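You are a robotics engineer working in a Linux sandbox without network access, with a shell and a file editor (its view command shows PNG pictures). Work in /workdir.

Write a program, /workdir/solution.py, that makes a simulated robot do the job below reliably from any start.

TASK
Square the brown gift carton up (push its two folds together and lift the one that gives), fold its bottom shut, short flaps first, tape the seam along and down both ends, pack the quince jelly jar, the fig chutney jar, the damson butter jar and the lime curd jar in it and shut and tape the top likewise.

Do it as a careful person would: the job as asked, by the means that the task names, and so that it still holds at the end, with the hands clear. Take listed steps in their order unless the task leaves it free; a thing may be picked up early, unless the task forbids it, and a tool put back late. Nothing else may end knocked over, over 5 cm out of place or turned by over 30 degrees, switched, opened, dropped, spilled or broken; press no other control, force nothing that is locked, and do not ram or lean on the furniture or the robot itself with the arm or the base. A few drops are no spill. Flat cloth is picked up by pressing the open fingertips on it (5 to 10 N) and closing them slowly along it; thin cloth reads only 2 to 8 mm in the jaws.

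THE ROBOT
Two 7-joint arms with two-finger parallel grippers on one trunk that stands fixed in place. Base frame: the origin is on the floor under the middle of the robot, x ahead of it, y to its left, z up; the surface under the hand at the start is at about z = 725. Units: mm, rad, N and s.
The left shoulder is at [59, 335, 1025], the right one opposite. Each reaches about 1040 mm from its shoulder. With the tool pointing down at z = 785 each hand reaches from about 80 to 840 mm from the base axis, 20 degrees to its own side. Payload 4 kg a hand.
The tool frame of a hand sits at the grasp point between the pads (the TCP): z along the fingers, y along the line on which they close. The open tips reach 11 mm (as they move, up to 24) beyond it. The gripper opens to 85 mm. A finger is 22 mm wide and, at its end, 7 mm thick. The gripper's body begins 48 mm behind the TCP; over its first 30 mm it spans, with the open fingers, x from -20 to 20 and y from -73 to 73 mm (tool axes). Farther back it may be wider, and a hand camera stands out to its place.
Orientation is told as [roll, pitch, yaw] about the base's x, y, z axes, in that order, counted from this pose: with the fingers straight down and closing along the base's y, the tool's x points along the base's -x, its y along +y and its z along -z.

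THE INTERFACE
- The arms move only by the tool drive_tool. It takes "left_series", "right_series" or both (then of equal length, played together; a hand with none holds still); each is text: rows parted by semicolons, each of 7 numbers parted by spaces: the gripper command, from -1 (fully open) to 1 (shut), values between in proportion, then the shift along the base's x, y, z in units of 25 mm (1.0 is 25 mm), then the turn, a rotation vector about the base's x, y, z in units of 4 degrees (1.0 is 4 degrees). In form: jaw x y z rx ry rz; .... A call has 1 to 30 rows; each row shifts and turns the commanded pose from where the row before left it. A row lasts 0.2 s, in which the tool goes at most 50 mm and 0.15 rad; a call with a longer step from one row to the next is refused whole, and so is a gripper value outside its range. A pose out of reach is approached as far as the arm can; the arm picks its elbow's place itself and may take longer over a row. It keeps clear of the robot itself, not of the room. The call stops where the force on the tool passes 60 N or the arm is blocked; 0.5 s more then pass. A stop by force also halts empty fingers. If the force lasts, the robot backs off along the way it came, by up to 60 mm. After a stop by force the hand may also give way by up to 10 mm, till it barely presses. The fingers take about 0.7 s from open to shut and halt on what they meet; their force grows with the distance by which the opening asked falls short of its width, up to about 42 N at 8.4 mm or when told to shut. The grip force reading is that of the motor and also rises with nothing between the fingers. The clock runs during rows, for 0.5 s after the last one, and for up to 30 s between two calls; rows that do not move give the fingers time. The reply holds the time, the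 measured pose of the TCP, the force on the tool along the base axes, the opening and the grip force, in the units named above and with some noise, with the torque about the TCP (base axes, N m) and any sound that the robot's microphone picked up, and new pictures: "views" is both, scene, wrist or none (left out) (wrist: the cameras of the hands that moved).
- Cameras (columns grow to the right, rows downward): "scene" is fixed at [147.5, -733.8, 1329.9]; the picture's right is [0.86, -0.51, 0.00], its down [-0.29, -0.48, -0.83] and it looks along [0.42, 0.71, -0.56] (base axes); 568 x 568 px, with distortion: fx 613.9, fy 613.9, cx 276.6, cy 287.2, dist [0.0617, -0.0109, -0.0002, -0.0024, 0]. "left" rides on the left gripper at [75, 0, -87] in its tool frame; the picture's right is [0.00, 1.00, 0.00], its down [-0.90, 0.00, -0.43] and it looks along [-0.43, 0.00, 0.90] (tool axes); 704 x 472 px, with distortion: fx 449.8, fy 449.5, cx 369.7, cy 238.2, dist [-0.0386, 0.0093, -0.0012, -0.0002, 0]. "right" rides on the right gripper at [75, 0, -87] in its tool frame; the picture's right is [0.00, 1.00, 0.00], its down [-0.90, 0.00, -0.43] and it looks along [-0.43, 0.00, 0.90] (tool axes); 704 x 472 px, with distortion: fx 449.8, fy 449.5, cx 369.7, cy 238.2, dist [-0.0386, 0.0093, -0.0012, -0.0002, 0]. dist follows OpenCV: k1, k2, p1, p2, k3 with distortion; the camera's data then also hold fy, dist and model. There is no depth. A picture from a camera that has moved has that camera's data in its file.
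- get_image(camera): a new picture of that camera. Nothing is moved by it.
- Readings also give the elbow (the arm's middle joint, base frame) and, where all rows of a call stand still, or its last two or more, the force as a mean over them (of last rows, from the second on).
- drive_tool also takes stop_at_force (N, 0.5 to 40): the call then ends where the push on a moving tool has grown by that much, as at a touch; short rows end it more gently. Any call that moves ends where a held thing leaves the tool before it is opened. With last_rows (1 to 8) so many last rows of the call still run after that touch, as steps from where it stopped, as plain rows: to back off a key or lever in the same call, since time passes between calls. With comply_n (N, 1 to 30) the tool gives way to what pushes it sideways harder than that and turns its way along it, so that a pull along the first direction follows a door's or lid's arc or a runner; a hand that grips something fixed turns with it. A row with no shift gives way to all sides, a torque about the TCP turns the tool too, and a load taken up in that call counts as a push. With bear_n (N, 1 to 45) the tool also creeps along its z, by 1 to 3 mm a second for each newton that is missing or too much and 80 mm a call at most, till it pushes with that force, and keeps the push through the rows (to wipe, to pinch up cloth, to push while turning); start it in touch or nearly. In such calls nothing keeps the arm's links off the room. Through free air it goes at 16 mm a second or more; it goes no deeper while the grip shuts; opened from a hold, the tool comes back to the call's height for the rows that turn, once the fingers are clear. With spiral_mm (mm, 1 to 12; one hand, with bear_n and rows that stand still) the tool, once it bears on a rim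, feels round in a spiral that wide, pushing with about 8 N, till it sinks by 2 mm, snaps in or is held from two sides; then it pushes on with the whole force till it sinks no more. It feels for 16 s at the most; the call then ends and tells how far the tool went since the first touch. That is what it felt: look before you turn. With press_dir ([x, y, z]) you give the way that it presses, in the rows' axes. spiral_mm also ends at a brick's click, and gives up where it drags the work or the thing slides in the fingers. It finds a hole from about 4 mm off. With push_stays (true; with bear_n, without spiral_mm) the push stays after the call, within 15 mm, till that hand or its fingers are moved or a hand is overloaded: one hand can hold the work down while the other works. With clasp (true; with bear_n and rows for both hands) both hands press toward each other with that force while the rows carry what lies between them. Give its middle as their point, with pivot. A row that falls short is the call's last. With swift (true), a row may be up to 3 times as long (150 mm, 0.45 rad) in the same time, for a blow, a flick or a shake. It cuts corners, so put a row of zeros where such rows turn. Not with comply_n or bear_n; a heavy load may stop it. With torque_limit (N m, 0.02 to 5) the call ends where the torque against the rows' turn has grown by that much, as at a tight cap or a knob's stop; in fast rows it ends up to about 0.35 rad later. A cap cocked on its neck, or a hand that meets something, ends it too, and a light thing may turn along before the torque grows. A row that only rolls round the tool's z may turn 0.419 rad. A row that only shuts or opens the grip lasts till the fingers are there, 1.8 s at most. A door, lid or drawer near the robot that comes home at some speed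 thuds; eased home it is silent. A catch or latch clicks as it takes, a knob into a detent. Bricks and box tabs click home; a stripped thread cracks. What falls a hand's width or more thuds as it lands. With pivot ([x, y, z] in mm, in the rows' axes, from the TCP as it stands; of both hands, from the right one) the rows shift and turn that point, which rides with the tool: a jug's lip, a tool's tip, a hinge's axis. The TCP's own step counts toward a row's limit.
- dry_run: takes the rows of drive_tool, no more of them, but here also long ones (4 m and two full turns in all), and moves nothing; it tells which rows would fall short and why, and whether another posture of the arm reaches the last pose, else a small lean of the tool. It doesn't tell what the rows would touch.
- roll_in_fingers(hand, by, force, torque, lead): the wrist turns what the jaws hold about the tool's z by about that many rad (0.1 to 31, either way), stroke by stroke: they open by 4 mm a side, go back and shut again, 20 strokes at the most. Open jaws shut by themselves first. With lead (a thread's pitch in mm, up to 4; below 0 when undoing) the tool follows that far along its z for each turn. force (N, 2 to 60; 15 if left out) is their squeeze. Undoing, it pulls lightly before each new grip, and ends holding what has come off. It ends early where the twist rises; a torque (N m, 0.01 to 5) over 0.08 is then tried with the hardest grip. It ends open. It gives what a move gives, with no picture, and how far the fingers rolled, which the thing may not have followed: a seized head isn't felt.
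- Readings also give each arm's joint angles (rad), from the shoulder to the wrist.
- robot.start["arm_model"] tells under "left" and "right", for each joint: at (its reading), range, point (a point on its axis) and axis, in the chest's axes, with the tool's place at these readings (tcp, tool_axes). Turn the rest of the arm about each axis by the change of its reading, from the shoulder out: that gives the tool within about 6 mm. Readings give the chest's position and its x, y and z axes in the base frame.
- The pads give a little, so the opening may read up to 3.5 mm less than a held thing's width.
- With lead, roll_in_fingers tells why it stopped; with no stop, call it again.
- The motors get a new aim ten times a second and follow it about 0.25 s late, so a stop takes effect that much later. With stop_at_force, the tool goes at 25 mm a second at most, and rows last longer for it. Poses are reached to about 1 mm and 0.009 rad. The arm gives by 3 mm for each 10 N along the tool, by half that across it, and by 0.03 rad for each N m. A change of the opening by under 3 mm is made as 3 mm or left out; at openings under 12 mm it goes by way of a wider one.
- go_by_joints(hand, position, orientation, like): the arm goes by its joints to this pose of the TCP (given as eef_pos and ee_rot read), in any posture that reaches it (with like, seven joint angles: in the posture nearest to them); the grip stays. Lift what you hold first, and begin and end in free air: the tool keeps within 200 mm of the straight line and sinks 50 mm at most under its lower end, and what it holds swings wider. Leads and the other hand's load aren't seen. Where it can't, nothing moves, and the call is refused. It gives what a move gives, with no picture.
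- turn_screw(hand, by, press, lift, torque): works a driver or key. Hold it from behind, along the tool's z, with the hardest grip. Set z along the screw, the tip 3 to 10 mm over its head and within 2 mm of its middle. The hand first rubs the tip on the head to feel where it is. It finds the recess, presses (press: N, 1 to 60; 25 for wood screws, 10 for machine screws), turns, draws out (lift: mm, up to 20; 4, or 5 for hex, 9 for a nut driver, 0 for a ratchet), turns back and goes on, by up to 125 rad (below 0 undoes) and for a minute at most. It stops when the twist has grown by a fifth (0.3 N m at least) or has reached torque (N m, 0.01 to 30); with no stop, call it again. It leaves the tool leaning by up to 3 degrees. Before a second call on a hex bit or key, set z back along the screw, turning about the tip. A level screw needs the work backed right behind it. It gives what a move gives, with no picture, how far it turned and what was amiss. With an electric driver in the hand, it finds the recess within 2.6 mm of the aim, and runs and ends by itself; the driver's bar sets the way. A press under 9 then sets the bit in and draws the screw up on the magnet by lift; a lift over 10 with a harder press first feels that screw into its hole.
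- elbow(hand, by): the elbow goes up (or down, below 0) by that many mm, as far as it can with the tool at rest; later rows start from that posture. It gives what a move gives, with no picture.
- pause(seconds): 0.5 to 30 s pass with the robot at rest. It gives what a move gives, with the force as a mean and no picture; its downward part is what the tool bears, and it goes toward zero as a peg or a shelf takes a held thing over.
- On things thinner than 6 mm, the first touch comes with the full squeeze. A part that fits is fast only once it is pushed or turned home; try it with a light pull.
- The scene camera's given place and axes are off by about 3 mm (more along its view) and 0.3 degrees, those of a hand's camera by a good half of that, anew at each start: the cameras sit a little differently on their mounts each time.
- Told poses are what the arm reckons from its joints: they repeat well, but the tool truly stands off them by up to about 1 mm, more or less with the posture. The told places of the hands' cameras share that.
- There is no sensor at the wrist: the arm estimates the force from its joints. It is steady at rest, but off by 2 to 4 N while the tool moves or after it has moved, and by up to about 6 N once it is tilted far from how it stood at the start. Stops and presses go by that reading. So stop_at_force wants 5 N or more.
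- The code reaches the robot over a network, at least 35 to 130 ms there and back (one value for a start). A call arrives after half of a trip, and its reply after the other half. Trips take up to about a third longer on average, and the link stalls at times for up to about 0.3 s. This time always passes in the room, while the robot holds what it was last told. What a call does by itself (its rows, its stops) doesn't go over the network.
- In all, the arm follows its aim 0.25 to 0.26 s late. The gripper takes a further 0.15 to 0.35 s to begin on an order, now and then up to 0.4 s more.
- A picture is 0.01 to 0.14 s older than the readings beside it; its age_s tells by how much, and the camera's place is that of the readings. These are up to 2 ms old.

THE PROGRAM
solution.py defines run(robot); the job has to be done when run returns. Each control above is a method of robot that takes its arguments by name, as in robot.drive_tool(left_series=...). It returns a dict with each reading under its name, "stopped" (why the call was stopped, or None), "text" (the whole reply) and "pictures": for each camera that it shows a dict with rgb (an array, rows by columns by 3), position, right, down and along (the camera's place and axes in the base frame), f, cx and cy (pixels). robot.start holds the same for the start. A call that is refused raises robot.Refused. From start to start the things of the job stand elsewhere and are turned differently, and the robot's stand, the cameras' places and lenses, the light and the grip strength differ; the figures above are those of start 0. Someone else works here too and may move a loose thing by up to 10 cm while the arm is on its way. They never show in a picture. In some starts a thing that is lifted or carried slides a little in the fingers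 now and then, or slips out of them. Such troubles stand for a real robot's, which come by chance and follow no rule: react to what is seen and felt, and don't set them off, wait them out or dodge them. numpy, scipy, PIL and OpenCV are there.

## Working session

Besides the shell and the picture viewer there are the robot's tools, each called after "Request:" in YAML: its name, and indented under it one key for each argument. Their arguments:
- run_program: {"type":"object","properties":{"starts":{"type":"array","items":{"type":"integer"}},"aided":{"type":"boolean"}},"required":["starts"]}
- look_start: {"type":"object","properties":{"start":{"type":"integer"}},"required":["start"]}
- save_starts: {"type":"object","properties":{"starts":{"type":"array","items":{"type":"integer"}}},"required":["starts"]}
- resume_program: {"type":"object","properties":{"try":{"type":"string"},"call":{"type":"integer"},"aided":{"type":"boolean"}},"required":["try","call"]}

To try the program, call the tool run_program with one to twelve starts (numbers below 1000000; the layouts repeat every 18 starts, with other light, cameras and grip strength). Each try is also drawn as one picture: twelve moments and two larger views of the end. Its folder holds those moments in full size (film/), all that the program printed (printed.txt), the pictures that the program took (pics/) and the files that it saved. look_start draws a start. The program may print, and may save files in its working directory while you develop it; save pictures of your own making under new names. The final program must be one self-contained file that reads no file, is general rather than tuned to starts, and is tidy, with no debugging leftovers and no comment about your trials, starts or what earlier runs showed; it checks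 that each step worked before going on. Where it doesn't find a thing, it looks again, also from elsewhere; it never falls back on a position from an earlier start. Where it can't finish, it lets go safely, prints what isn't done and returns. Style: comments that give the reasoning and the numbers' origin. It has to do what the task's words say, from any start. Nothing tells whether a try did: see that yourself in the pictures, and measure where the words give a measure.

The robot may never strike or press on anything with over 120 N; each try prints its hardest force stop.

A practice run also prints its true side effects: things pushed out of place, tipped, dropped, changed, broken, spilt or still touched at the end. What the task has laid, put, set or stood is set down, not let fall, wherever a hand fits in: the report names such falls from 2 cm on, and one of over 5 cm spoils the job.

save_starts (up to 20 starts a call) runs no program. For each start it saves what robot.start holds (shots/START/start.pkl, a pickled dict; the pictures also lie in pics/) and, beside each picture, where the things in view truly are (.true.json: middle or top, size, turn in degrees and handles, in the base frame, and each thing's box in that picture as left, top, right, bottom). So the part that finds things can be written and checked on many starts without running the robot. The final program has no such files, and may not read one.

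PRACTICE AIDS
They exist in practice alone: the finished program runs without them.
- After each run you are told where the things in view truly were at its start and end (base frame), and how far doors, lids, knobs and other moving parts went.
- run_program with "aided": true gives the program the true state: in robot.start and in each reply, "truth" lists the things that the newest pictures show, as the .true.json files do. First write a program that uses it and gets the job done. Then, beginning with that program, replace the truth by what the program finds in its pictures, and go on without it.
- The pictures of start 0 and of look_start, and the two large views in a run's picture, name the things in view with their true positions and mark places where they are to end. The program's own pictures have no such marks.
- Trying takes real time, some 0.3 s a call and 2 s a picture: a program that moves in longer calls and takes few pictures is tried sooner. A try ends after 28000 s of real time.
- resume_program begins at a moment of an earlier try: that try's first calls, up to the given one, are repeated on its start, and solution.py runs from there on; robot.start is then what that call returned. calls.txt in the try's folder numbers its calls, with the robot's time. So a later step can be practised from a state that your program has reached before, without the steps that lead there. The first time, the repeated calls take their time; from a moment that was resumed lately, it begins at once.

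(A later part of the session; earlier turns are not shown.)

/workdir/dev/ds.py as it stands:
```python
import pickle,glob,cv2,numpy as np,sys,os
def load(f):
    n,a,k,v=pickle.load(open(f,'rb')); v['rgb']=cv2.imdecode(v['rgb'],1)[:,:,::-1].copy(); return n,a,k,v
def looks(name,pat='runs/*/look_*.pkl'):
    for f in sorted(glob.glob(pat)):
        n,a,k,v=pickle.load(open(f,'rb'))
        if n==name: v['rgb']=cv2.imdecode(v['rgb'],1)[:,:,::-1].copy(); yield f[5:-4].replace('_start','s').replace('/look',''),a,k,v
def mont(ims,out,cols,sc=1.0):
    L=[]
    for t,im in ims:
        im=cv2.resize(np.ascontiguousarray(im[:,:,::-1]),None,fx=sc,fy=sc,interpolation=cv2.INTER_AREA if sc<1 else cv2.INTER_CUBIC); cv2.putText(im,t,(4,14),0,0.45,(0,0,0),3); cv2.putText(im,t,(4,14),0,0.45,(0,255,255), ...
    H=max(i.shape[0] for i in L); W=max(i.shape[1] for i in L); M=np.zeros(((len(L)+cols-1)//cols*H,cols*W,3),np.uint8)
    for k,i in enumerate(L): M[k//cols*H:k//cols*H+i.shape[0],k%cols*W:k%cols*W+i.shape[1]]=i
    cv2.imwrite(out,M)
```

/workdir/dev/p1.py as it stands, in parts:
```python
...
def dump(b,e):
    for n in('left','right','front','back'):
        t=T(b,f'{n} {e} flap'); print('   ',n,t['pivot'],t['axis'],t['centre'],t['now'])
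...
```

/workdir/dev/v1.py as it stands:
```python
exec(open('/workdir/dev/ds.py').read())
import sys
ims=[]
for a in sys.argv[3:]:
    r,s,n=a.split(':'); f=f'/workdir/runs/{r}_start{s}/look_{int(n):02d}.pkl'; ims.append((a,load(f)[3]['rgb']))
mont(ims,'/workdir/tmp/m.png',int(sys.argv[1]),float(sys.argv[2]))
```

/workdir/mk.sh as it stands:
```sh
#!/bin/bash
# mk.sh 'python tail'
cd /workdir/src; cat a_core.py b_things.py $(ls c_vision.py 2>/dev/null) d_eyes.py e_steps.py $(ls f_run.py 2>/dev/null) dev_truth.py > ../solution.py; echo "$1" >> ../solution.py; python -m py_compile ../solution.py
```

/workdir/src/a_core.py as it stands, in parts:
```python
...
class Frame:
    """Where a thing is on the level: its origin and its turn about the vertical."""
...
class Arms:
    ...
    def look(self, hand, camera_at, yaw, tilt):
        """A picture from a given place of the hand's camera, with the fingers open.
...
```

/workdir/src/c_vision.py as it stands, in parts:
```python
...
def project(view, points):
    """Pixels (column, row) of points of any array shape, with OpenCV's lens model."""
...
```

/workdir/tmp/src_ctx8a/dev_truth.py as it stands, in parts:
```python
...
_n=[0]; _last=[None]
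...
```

View /workdir/tmp/m.png

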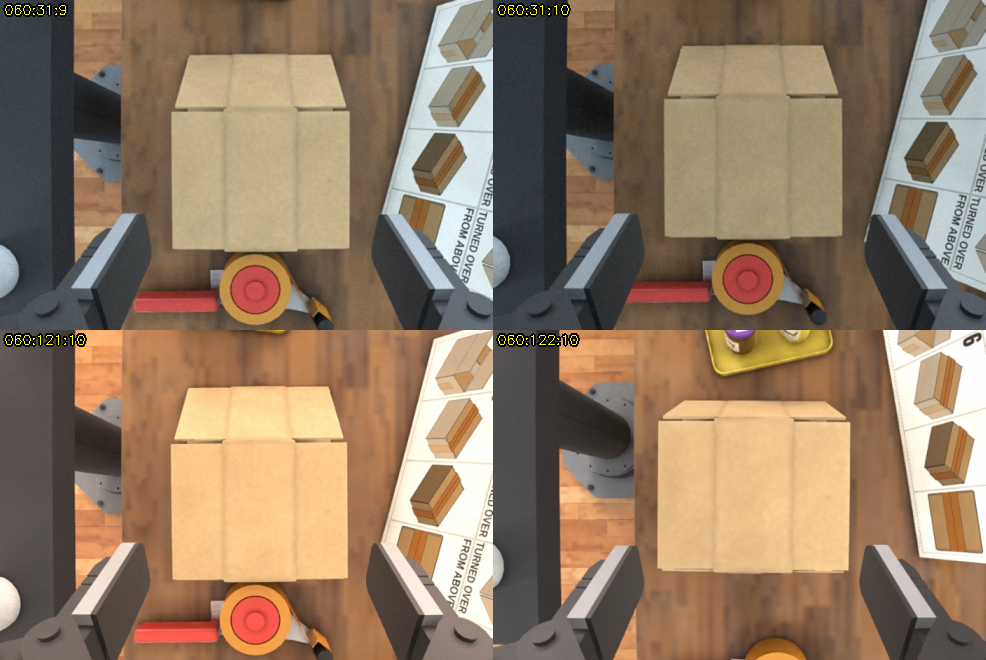

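```bash
cd /workdir; sed -n '183,460p' runs/060_start2/log.txt | grep -vE 'rest:8' | cut -c1-210 | awk 'NR<=34 || /#|==|stopped|heard|reach/' | head -90
```

```text
[156] 360 grip_gun:1194 L(423,-203,916) F-1,2,17 w51.1 R*(433,-568,754) F-2,0,-2 w22.0 Ty-0.46
[157] 361 take_gun:1224 L(423,-203,916) F-1,2,16 w51.1 R*(433,-568,754) F-2,0,-2 w22.0 Ty-0.37
#16 find_slide [ 0.45 -2.15 -0.33] 1.0 
[158] 368 take_gun:1225 L(423,-203,916) F-1,2,17 w51.1 R*(486,-526,984) F-2,-0,0 w22.0 Ty0.19
[159] 370 take_gun:1225 L(423,-203,916) F-2,2,17 w51.1 R*(501,-420,1050) F-1,1,-0 w22.0 Ty-0.26
[160] 371 check_hold:1230 L(423,-203,916) F-1,2,16 w51.1 R*(501,-420,1050) F-1,2,-0 w22.0 Ty-0.2
#17 find_slide [ 0.99 -2.02  3.06] 1.0 
[161] 374 roll_tape:1271 L(423,-204,920) F-1,2,6 w49.6 R*(673,-272,1138) F-2,3,4 w0.0 Ty-0.08 heard: thud stopped in row 8 (right hand): the held thing left the tool; the commanded pose is now the measured one
[162] 374 roll_tape:1271 L*(423,-203,916) F-3,1,21 w52.0 R(673,-272,1138) F-2,3,4 w0.0 Ty-0.16
== ('let_go', None) 162
[163] 377 let_go:870 L*(423,-205,924) F-0,2,4 w68.0 R(673,-272,1138) F-2,3,4 w0.0 Ty-0.11
[164] 378 let_go:872 L*(416,-199,947) F-0,1,-2 w67.7 R(673,-272,1138) F-2,3,4 w0.0 Ty-0.11
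[165] 379 let_go:873 L*(415,-199,1035) F-1,0,-1 w67.7 R(673,-272,1138) F-2,3,4 w0.0 Ty-0.11
[166] 381 let_go:870 L(415,-199,1034) F-1,0,-0 w67.7 R*(673,-272,1138) F-2,3,4 w14.8 Ty-0.12
== ('shut', 'bottom') 166
[171] 398 look_at_box:1090 L(450,150,1080) F-0,2,-1 w67.7 R*(476,-232,1162) F-1,0,1 w85.2 Ty-0.38
#18 find_box bottom [472.6, -195.5, 892.0] -2.0  ([0.91, 0.93, 0.77, 0.78], [2, 85, 58, 85, 57]) ERR [1.3, -1.0, 0.0] 0.1
[172] 401 shut:1115 L(450,150,1080) F-0,2,-0 w67.7 R*(479,-431,1080) F-1,-1,1 w85.2 Ty-0.23
[173] 406 shut:1115 L(450,150,1080) F-1,2,-1 w67.7 R*(480,-430,1080) F-2,-1,-1 w85.2 Ty-0.46
[174] 410 shut:1115 L(450,150,1080) F-0,2,-0 w67.7 R*(638,-205,1026) F-1,1,-0 w85.2 Ty-0.28
#19 find_tape 1 [0.   0.33] 1.0 1.03 
[175] 413 shut:1118 L(450,150,1080) F-1,2,-0 w67.7 R*(481,-430,1081) F-1,-0,0 w85.2 Ty-0.09
[176] 414 shut:1118 L(450,150,1080) F-1,2,-1 w67.7 R*(481,-430,1080) F-1,-0,0 w85.2 Ty-0.25
[177] 416 shut:1119 L*(421,-194,971) F0,2,-0 w50.4 R(481,-430,1080) F-1,-1,-0 w85.2 Ty-0.33
[178] 420 shut:1121 L*(422,-194,924) F-1,1,9 w54.8 R(481,-430,1080) F-1,-1,-0 w85.2 Ty-0.31
[179] 422 hold_seam:1135 L*(422,-194,923) F-1,1,9 w49.2 R(481,-430,1080) F-1,-1,-0 w85.2 Ty-0.3
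[180] 423 hold_seam:1135 L*(422,-195,922) F-2,2,10 w49.6 R(481,-430,1080) F-1,-0,-0 w85.2 Ty-0.32
[181] 424 hold_seam:1135 L*(421,-194,921) F-1,0,10 w49.6 R(481,-430,1080) F-1,-0,-0 w85.2 Ty-0.29
[182] 425 hold_seam:1135 L*(422,-195,919) F-1,2,11 w49.6 R(481,-430,1080) F-1,-1,-1 w85.2 Ty-0.31
[183] 426 hold_seam:1135 L*(422,-194,919) F-1,1,11 w49.6 R(481,-430,1080) F-1,-1,-1 w85.2 Ty-0.31
[184] 427 hold_seam:1135 L*(422,-194,917) F-1,0,12 w49.6 R(481,-430,1080) F-1,-1,-0 w85.2 Ty-0.3
[185] 428 hold_seam:1135 L*(422,-194,917) F-0,1,12 w50.0 R(481,-430,1080) F-1,-1,-0 w85.2 Ty-0.31
[186] 429 hold_seam:1135 L*(421,-194,917) F-0,2,14 w50.0 R(480,-430,1080) F-1,-1,-0 w85.2 Ty-0.31
[187] 432 shut:1124 L(422,-194,917) F-1,1,14 w50.0 R*(532,-226,1051) F0,1,2 w85.2 Ty-0.27
#20 find_box bottom [471.7, -196.2, 892.0] -1.9  ([0.97, 0.98], [3, 90, 90, 90, 90]) ERR [0.7, -0.7, 0.0] 0.2
#21 find_gun None 0.0 0.0 0.0 0.0 true [670.0, -195.0, 754.0] -106.0 
#22 find_gun None 0.0 0.0 0.0 0.0 
#23 find_gun None 0.0 0.0 0.0 0.0 true [670.0, -195.0, 754.0] -106.0 
#24 find_gun [671.0, -195.3, 754.0] -105.3  0.9 
#25 find_gun [670.3, -195.7, 754.0] -105.3  0.92 
#26 find_gun [670.8, -195.7, 754.0] -105.2  0.92 
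#27 find_gun [670.3, -196.8, 754.0] -105.0  0.86 ERR [0.3, -1.8, 0.0] 1.0
[202] 476 tidy_gun:1212 L(417,-197,920) F-0,2,6 w49.6 R*(600,-237,754) F-1,1,0 w22.0 Ty-0.2 stopped in row 12 (left hand): the held thing left the tool; the commanded pose is now the measured one
#28 find_gun [482.3, -550.2, 754.0] 0.5  0.95 
#29 find_gun [482.2, -550.0, 754.0] 0.6  0.95 
#30 find_gun [483.3, -550.7, 754.0] 0.5  0.71 ERR [3.3, -0.7, 0.0] 0.5
#31 find_slide [ 1.28 -1.92 -0.76] 1.0 
#32 find_slide [ 6.79 -2.43  4.34] 1.0 
#33 find_slide [ 6.23 -1.95  4.45] 1.0 
#34 find_gun [475.5, -550.5, 754.0] 0.5  0.95 ERR [2.5, 0.5, 0.0] 0.5
#35 find_box bottom None ([0.28, 0.23, 0.25, 0.24], [-4, 88, 56, 91, 57]) true [344.8, -200.0, 892.0] -87.9 
#36 find_box bottom None ([0.27, 0.39, 0.34, 0.34], [1, 88, 58, 84, 52]) true [344.8, -200.0, 892.0] -87.9 
#37 find_box bottom [323.1, -225.0, 892.0] -1.0  ([0.55, 0.53, 0.59, 0.58], [-3, 90, 90, 90, 90]) ERR [-21.7, -25.0, 0.0] 86.9
#38 find_box bottom None ([0.44, 0.34, 0.51, 0.28], [-3, 90, 90, 90, 90]) true [344.8, -200.0, 892.0] -87.9 
#39 find_box bottom [354.8, -173.2, 892.0] -1.7  ([0.43, 0.42, 0.63, 0.5], [-3, 90, 90, 90, 90]) ERR [10.0, 26.8, 0.0] 86.3
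#40 find_box bottom [318.4, -176.8, 892.0] -1.7  ([0.45, 0.39, 0.57, 0.43], [-4, 90, 90, 90, 90]) ERR [-26.4, 23.2, 0.0] 86.2
#41 find_tape 1 [0. 0.] 1.01 1.0 
== ('let_go', None) 319
== ('shut', 'bottom') 321
#42 find_box bottom None ([0.46, 0.39, 0.47, 0.36], [-4, 90, 90, 90, 90]) true [344.8, -200.0, 892.0] -87.9 
#43 find_box bottom None ([0.32, 0.36, 0.38, 0.35], [-4, 90, 90, 90, 90]) true [344.8, -200.0, 892.0] -87.9 
#44 find_box bottom None ([0.27, 0.29, 0.41, 0.0], [-3, 90, 90, 90, 90]) true [344.8, -200.0, 892.0] -87.9 
#45 find_box bottom None ([0.48, 0.41, 0.54, 0.42], [-3, 90, 90, 90, 90]) true [344.8, -200.0, 892.0] -87.9 
#46 find_box bottom [320.0, -222.5, 892.0] -0.3  ([0.52, 0.49, 0.63, 0.59], [-3, 90, 90, 90, 90]) ERR [-24.7, -22.5, 0.0] 87.6
#47 find_box bottom None ([0.44, 0.34, 0.41, 0.26], [-2, 89, 56, 89, 60]) true [344.8, -200.0, 892.0] -87.9 
#48 find_box bottom None ([0.27, 0.28, 0.25, 0.36], [8, 90, 90, 90, 90]) true [344.8, -200.0, 892.0] -87.9 
#49 find_box bottom [348.8, -173.7, 892.0] -2.3  ([0.39, 0.33, 0.55, 0.34], [-3, 90, 90, 90, 90]) ERR [4.0, 26.3, 0.0] 85.7
#50 find_box bottom [317.4, -178.1, 892.0] -1.7  ([0.52, 0.37, 0.57, 0.42], [-3, 90, 90, 90, 90]) ERR [-27.3, 21.9, 0.0] 86.3
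[340] 759 clasp_box:1334 L*(323,-57,850) F1,12,3 w42.8 R*(320,-299,850) F-2,-6,6 w48.4 Ty-0.45 stops so far: 1, the hardest at 65 N stopped in row 5 (left hand): the force on the tool passed its limit at 65 N (
== ('let_go', None) 340
== ('shut', 'bottom') 346
#51 find_box bottom None ([0.29, 0.26, 0.29, 0.22], [-3, 88, 43, 88, 57]) true [351.8, -176.2, 892.0] -88.8 
#52 find_box bottom None ([0.36, 0.29, 0.36, 0.22], [-3, 90, 51, 88, 54]) true [351.8, -176.2, 892.0] -88.8 
#53 find_box bottom None ([0.36, 0.36, 0.49, 0.0], [-3, 90, 90, 90, 90]) true [351.8, -176.2, 892.0] -88.8 
#54 find_box bottom None ([0.47, 0.4, 0.46, 0.31], [-3, 88, 53, 87, 55]) true [351.8, -176.2, 892.0] -88.8 
#55 find_box bottom None ([0.49, 0.41, 0.39, 0.35], [-2, 88, 55, 88, 53]) true [351.8, -176.2, 892.0] -88.8 
#56 find_box bottom None ([0.4, 0.22, 0.38, 0.32], [0, 83, 54, 88, 52]) true [351.8, -176.2, 892.0] -88.8 
#57 find_box bottom [350.6, -150.8, 892.0] -3.2  ([0.3, 0.29, 0.61, 0.25], [-3, 90, 90, 90, 90]) ERR [-1.1, 25.5, 0.0] 85.6
#58 find_box bottom None ([0.43, 0.45, 0.45, 0.47], [5, 90, 90, 90, 90]) true [351.8, -176.2, 892.0] -88.8 
#59 find_box bottom [328.6, -228.2, 892.0] -2.2  ([0.6, 0.23, 0.71, 0.58], [-3, 90, 90, 90, 90]) ERR [-23.1, -51.9, 0.0] 86.6
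#60 find_box bottom None ([0.45, 0.3, 0.39, 0.26], [-3, 86, 54, 88, 54]) true [351.8, -176.2, 892.0] -88.8 
== ('let_go', None) 360
== ('shut', 'bottom') 362
#61 find_box bottom None ([0.28, 0.28, 0.35, 0.23], [-4, 90, 90, 90, 90]) true [351.8, -176.2, 892.0] -88.8 
#62 find_box bottom None ([0.36, 0.27, 0.35, 0.21], [-3, 90, 53, 88, 53]) true [351.8, -176.2, 892.0] -88.8 
#63 find_box bottom None ([0.35, 0.32, 0.49, 0.0], [-3, 90, 90, 90, 90]) true [351.8, -176.2, 892.0] -88.8 
#64 find_box bottom None ([0.53, 0.4, 0.43, 0.34], [-3, 88, 54, 88, 51]) true [351.8, -176.2, 892.0] -88.8 
#65 find_box bottom None ([0.47, 0.37, 0.42, 0.41], [-1, 88, 56, 88, 55]) true [351.8, -176.2, 892.0] -88.8 
#66 find_box bottom None ([0.42, 0.25, 0.35, 0.34], [0, 83, 54, 88, 53]) true [351.8, -176.2, 892.0] -88.8 
#67 find_box bottom None ([0.31, 0.28, 0.51, 0.26], [-4, 90, 90, 90, 90]) true [351.8, -176.2, 892.0] -88.8 
```

View /workdir/runs/060_start2/film.png

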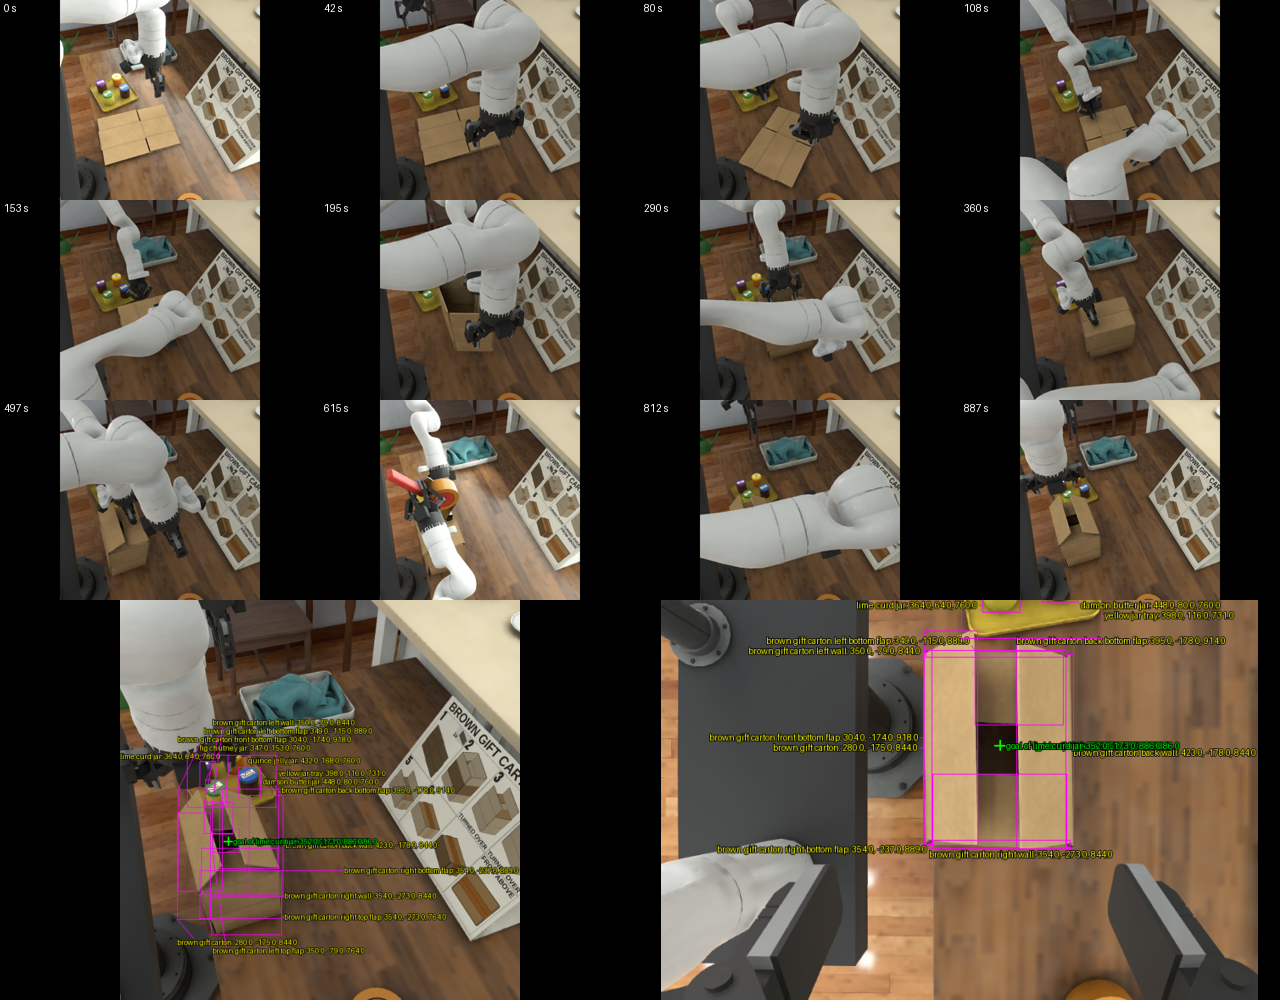

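```bash
cd /workdir; grep '#' runs/060_start123/log.txt | sed -n '20,36p' | cut -c1-150; python - <<'E'
import pickle
for n in (17,18,19,20,21,22):
    v=pickle.load(open(f'/workdir/runs/060_start123/look_{n}.pkl','rb')); print(n,v[0],v[3]['position'],v[3].get('truth',{}).get('red tape gun'))
E
python dev/v1.py 2 0.9 060:123:13 060:123:14 060:123:21 060:123:24; ls runs/057_start31; tail -3 runs/057_start31/printed.txt
```

```text
#12 find_box bottom [457.9, -218.8, 892.0] 0.1  ([0.45, 0.71], [8, 0, 0, 0, 1]) ERR [-1.4, -0.1, 0.0] 0.1
#13 find_box bottom [455.7, -219.8, 892.0] -1.8  ([0.93, 0.93], [3, 90, 90, 90, 90]) ERR [-2.1, -0.3, 0.0] 0.3
#14 find_gun [417.4, -553.8, 754.0] -2.1  0.96 
#15 find_gun [417.2, -552.4, 754.0] -2.1  0.95 ERR [0.2, 0.6, 0.0] -0.1
#16 find_slide [-1.82 -0.36  2.78] 1.0 
#17 find_box bottom [450.5, -214.7, 892.0] -1.3  ([0.82, 0.85, 0.75, 0.72], [2, 85, 59, 86, 59]) ERR [-1.3, -0.5, 0.0] -0.1
#18 find_tape 1 [0.   0.33] 1.02 1.02 
#19 find_box bottom [449.7, -216.1, 892.0] -0.9  ([0.93, 0.93], [3, 90, 90, 90, 90]) ERR [-2.0, -0.1, 0.0] 0.3
#20 find_gun None 0.79 0.31 0.41 0.28 
#21 find_gun None 0.9 0.44 0.58 0.29 
#22 find_gun None 0.11 0.14 0.14 0.12 
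#23 find_gun None 0.64 0.47 0.61 0.39 
#24 find_gun None 0.63 0.74 0.41 0.4 
#25 find_gun None 0.09 0.11 0.08 0.0 
#26 find_gun None 0.45 0.45 0.45 0.46 
#27 find_gun None 0.49 0.39 0.1 0.35 
#28 find_box bottom [446.0, -213.7, 892.0] -1.6  ([0.83, 0.84, 0.71, 0.71], [2, 85, 59, 85, 59]) ERR [-1.5, -0.5, 0.0] -0.2
17 find_box [ 455.8 -220.1 1271.6] None
18 find_tape [ 689.6 -219.8 1110.8] None
19 find_box [ 510.  -214.  1161.1] None
20 find_gun [ 441.5 -552.8 1149.6] None
21 find_gun [ 441.  -554.2 1239.5] None
22 find_gun [ 370.2 -624.5 1239. ] None
calls.txt
film
film.png
joints.txt
log.txt
look_01.pkl
look_02.pkl
look_03.pkl
look_04.pkl
look_05.pkl
look_06.pkl
look_07.pkl
look_08.pkl
look_09.pkl
look_10.pkl
look_11.pkl
look_12.pkl
look_13.pkl
look_14.pkl
look_15.pkl
look_16.pkl
look_17.pkl
look_18.pkl
look_19.pkl
look_20.pkl
look_21.pkl
look_22.pkl
look_23.pkl
look_24.pkl
look_25.pkl
look_26.pkl
look_27.pkl
look_28.pkl
look_29.pkl
look_30.pkl
look_31.pkl
look_32.pkl
look_33.pkl
look_34.pkl
look_35.pkl
look_36.pkl
look_37.pkl
look_38.pkl
look_39.pkl
look_40.pkl
look_41.pkl
look_42.pkl
look_43.pkl
look_44.pkl
look_45.pkl
look_46.pkl
look_47.pkl
look_48.pkl
look_49.pkl
look_50.pkl
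look_51.pkl
look_52.pkl
look_53.pkl
look_54.pkl
look_55.pkl
look_56.pkl
look_57.pkl
look_58.pkl
look_59.pkl
look_60.pkl
look_61.pkl
look_62.pkl
look_63.pkl
look_64.pkl
look_65.pkl
look_66.pkl
pics
printed.txt
solution.py
shut and tape the bottom: the right hand did not get to its aim
shut and tape the bottom: the right hand did not get to its aim
Not done: shut and tape the bottom; turn the carton over; spread its top flaps; pack the quince jelly jar; pack the fig chutney jar; pack the damson butter jar; pack the lime curd jar; shut and tape the top
```

View /workdir/tmp/m.png

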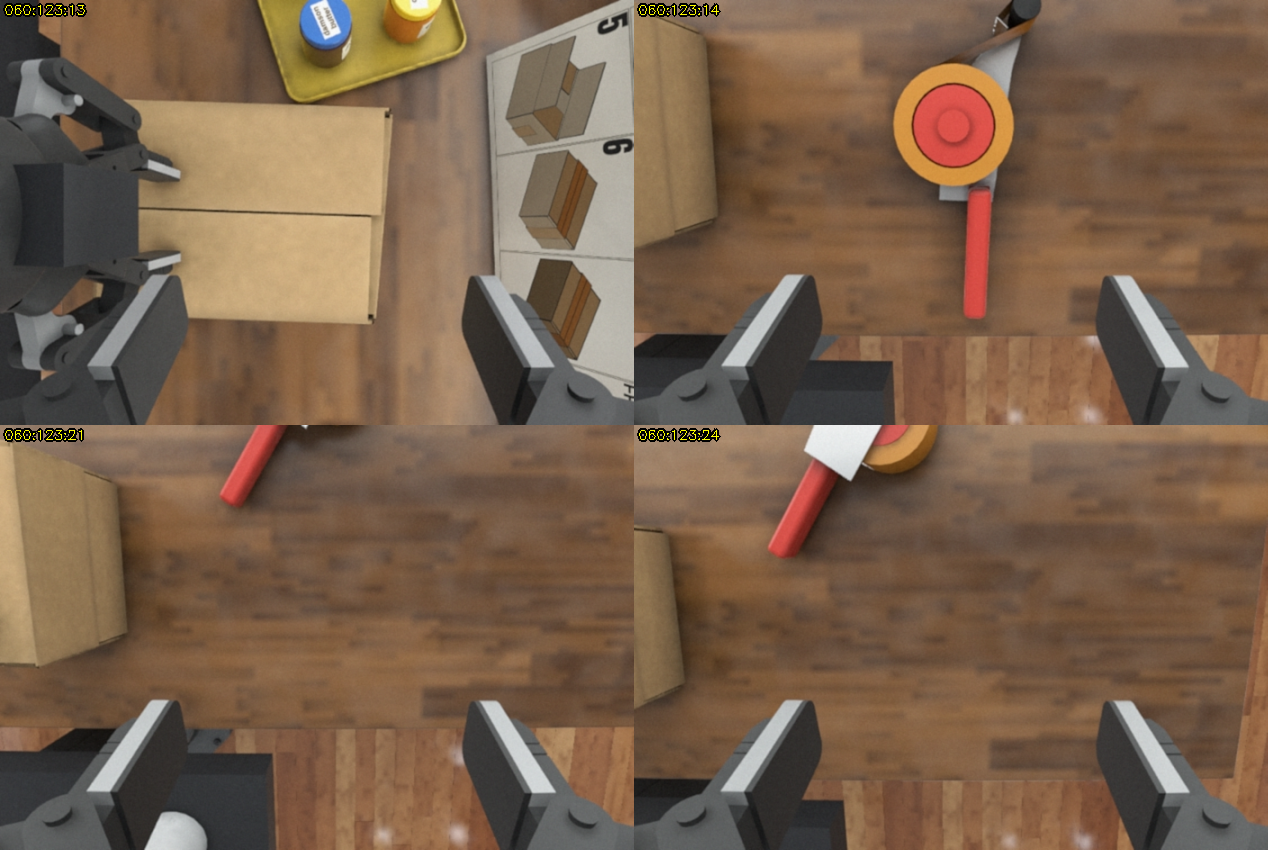

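```bash
cd /workdir; sed -n '168,178p' runs/060_start123/log.txt | cut -c1-140; cat > dev/tail_snap.py <<'E'
def snap(job,tag,hand='left',at=None,yaw=90,tilt=25):
    a=job.arms; v=a.look(hand,at,yaw,tilt); d=dict(v); d['rgb']=cv2.imencode('.png',v['rgb'][:,:,::-1])[1]; _n[0]+=1
    pickle.dump(('lying',[tag],{},d),open(f'look_{_n[0]:02d}.pkl','wb')); return v['truth']
E
./mk.sh "$(cat dev/tail_snap.py)
def run(robot):
    job=Job(dev(robot,146)); job.rest(0,-180)
    for at,tilt in ((vec(560,-450,1300),25),(vec(650,-530,1150),15),(vec(650,-530,1000),25)):
        print(snap(job,'gun','right',at,-180,tilt).get('red tape gun'))
"
```

```text
#16 find_slide [-1.82 -0.36  2.78] 1.0 
[141] 334 take_gun:1225 L(407,-221,915) F-0,-2,14 w51.4 R*(418,-536,985) F1,1,-5 w22.0 Ty0.64
[142] 336 take_gun:1225 L(407,-222,920) F-0,-0,6 w50.8 R*(499,-424,1049) F3,0,-2 w0.0 Ty0.41 heard: thud stopped in row 8 (right hand): the 
[143] 337 take_gun:1225 L*(407,-221,915) F-1,-0,20 w52.1 R(499,-424,1049) F2,0,-1 w0.0 Ty0.4
== ('let_go', None) 143
[144] 340 let_go:870 L*(407,-223,923) F-1,-3,4 w66.1 R(499,-424,1049) F2,0,-1 w0.0 Ty0.37
[145] 342 let_go:872 L*(399,-218,948) F1,-2,-1 w65.5 R(499,-424,1049) F2,1,-1 w0.0 Ty0.34 stopped in row 2 (left hand): the held thing left 
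[146] 342 let_go:872 L*(398,-219,953) F1,-1,-0 w65.5 R(499,-424,1049) F2,1,-1 w0.0 Ty0.36
[147] 343 let_go:873 L*(398,-218,1040) F-0,-2,-1 w65.5 R(499,-424,1049) F2,1,-1 w0.0 Ty0.37
[148] 345 let_go:870 L(398,-218,1040) F-0,-2,-1 w65.5 R*(499,-424,1049) F2,1,-1 w14.7 Ty0.36
== ('shut', 'bottom') 148
```

Request:
resume_program:
  try: "060_start123"
  call: 147
  aided: true

```text
start 123: the program ran to its end; ended at 358 s after 7 calls; force stops 0; side effects: none; picture: runs/061_start123/film.png
truly, at the start (base frame, mm): brown gift carton middle [444.0, -229.0, 727.0], turned -91.0 degrees; quince jelly jar middle [600.0, -14.0, 760.0], turned 96.0 degrees; brown gift carton inside top [402.0, -228.0, 798.0], turned -91.0 degrees; fig chutney jar middle [574.0, 68.0, 760.0], turned 105.0 degrees; damson butter jar middle [514.0, -41.0, 760.0], turned 114.0 degrees; lime curd jar middle [488.0, 40.0, 760.0], turned 123.0 degrees; yellow jar tray middle [544.0, 13.0, 731.0], turned 108.0 degrees; brown gift carton back wall middle [441.0, -369.0, 736.0], turned to 178.0 degrees (shut 90.0, open 0.0); brown gift carton back bottom flap middle [357.0, -367.0, 736.0], turned to 0.0 degrees (shut 90.0, open 0.0); teal shorts middle [610.0, 363.0, 761.0], its own corners (two of the hem, then the upper outer ends) [[571.0, 315.0, 730.0], [681.0, 335.0, 730.0], [698.0, 312.0, 754.0], [568.0, 272.0, 734.0]], the middle of its top edge [696.0, 355.0, 774.0], 20% lying open; brown gift carton back top flap middle [524.0, -371.0, 736.0], turned to 0.0 degrees (shut 90.0, open 0.0); brown gift carton left wall middle [444.0, -204.0, 733.0], turned to 2.0 degrees (shut 90.0, open 0.0); brown gift carton front bottom flap middle [360.0, -227.0, 727.0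], turned to 0.0 degrees (shut 90.0, open 0.0); brown gift carton left bottom flap middle [365.0, -202.0, 733.0], turned to 0.0 degrees (shut 90.0, open 0.0); shallow washing tub middle [620.0, 365.0, 743.0], turned 0.0 degrees; brown gift carton front top flap middle [528.0, -231.0, 727.0], turned to 0.0 degrees (shut 90.0, open 0.0)
truly, at the end (base frame, mm): brown gift carton middle [447.0, -286.0, 844.0], turned -1.0 degrees; quince jelly jar middle [600.0, -14.0, 760.0], turned 96.0 degrees; fig chutney jar middle [574.0, 68.0, 760.0], turned 105.0 degrees; damson butter jar middle [514.0, -41.0, 760.0], turned 114.0 degrees; lime curd jar middle [488.0, 40.0, 760.0], turned 123.0 degrees; red tape gun middle [632.0, -530.0, 752.0], turned -33.0 degrees; brown gift carton front bottom flap middle [448.0, -258.0, 914.0], turned to 52.6 degrees (shut 90.0, open 0.0); brown gift carton front top flap middle [447.0, -286.0, 760.0], turned to 0.6 degrees (shut 90.0, open 0.0); brown gift carton right bottom flap middle [513.0, -214.0, 889.0], turned to 88.6 degrees (shut 90.0, open 0.0); parcel leaflet middle [796.0, -253.0, 858.0], turned -87.0 degrees; brown gift carton back bottom flap middle [456.0, -171.0, 914.0], turned to 52.7 degrees (shut 90.0, open 0.0); brown gift carton back wall middle [456.0, -143.0, 844.0], turned to 92.5 degrees (shut 90.0, open 0.0); brown gift carton left bottom flap middle [391.0, -215.0, 889.0], turned to 88.6 degrees (shut 90.0, open 0.0); yellow jar tray middle [544.0, 13.0, 731.0], turned 108.0 degrees; brown gift carton left wall middle [355.0, -212.0, 844.0], turned to 87.5 degrees (shut 90.0, open 0.0); teal shorts middle [610.0, 363.0, 761.0], its own corners (two of the hem, then the upper outer ends) [[571.0, 315.0,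 730.0], [681.0, 335.0, 730.0], [698.0, 312.0, 754.0], [568.0, 272.0, 734.0]], the middle of its top edge [696.0, 355.0, 774.0], 20% lying open
truly, parts that move: brown gift carton back wall turns from 90 (shut) to 0 (open) degrees: 178 at the start, 45 to 178 on the way, 92.5 at the end; brown gift carton back bottom flap turns from 90 (shut) to 0 (open) degrees: 0 at the start, -2.7 to 90.3 on the way, 52.7 at the end; brown gift carton back top flap turns from 90 (shut) to 0 (open) degrees: 0 at the start, -0.3 to 2.2 on the way, 1.3 at the end; brown gift carton left wall turns from 90 (shut) to 0 (open) degrees: 2 at the start, 2 to 135 on the way, 87.5 at the end; brown gift carton front bottom flap turns from 90 (shut) to 0 (open) degrees: 0 at the start, -1.5 to 90.6 on the way, 52.6 at the end; brown gift carton left bottom flap turns from 90 (shut) to 0 (open) degrees: 0 at the start, 0 to 98.2 on the way, 88.6 at the end; brown gift carton front top flap turns from 90 (shut) to 0 (open) degrees: 0 at the start, 0 to 1.8 on the way, 0.6 at the end; brown gift carton left top flap turns from 90 (shut) to 0 (open) degrees: 0 at the start, 0 to 0 on the way, -0 at the end
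None
{'name': 'red tape gun', 'centre': [632.0, -530.0, 752.0], 'size': [307.0, 125.0, 58.0], 'yaw': -33.0, 'tilt': 176, 'foot_top_z': [712.0, 793.0], 'handles': [[563.0, -464.0, 746.0]]}
{'name': 'red tape gun', 'centre': [632.0, -530.0, 752.0], 'size': [307.0, 125.0, 58.0], 'yaw': -33.0, 'tilt': 176, 'foot_top_z': [712.0, 793.0], 'handles': [[563.0, -464.0, 746.0]]}
```

```bash
cd /workdir; cat > dev/v2.py <<'E'
exec(open('/workdir/dev/ds.py').read()); exec(open('/workdir/src/a_core.py').read()); exec(open('/workdir/src/b_things.py').read()); exec(open('/workdir/src/c_vision.py').read())
V=[load(f'/workdir/runs/061_start123/look_0{n}.pkl')[3] for n in (1,2,3)]
g=Frame((632,-530,752),-33); ims=[('1',V[0]['rgb'])]
for v,z in((V[2],29),(V[2],0),(V[1],29)):
    xs,ys=np.meshgrid(np.arange(-176,176,.5),np.arange(118,-118,-.5)); P=np.dstack([xs,ys,xs*0+z])@g.axes.T+g.origin
    im=cv2.remap(v['rgb'],project(v,P).astype(np.float32),None,1)
    for x in range(-160,161,20): cv2.line(im,((x+176)*2,0),((x+176)*2,472),(0,255,255) if x==0 else (90,90,90),1) if x%40==0 else 0
    for y in range(-80,81,40): cv2.line(im,(0,(118-y)*2),(704,(118-y)*2),(0,255,255) if y==0 else (90,90,90),1)
    ims.append((f'z{z}',im))
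mont(ims,'/workdir/tmp/m.png',2,1.0)
E
python dev/v2.py
```

```text
(no output)
```

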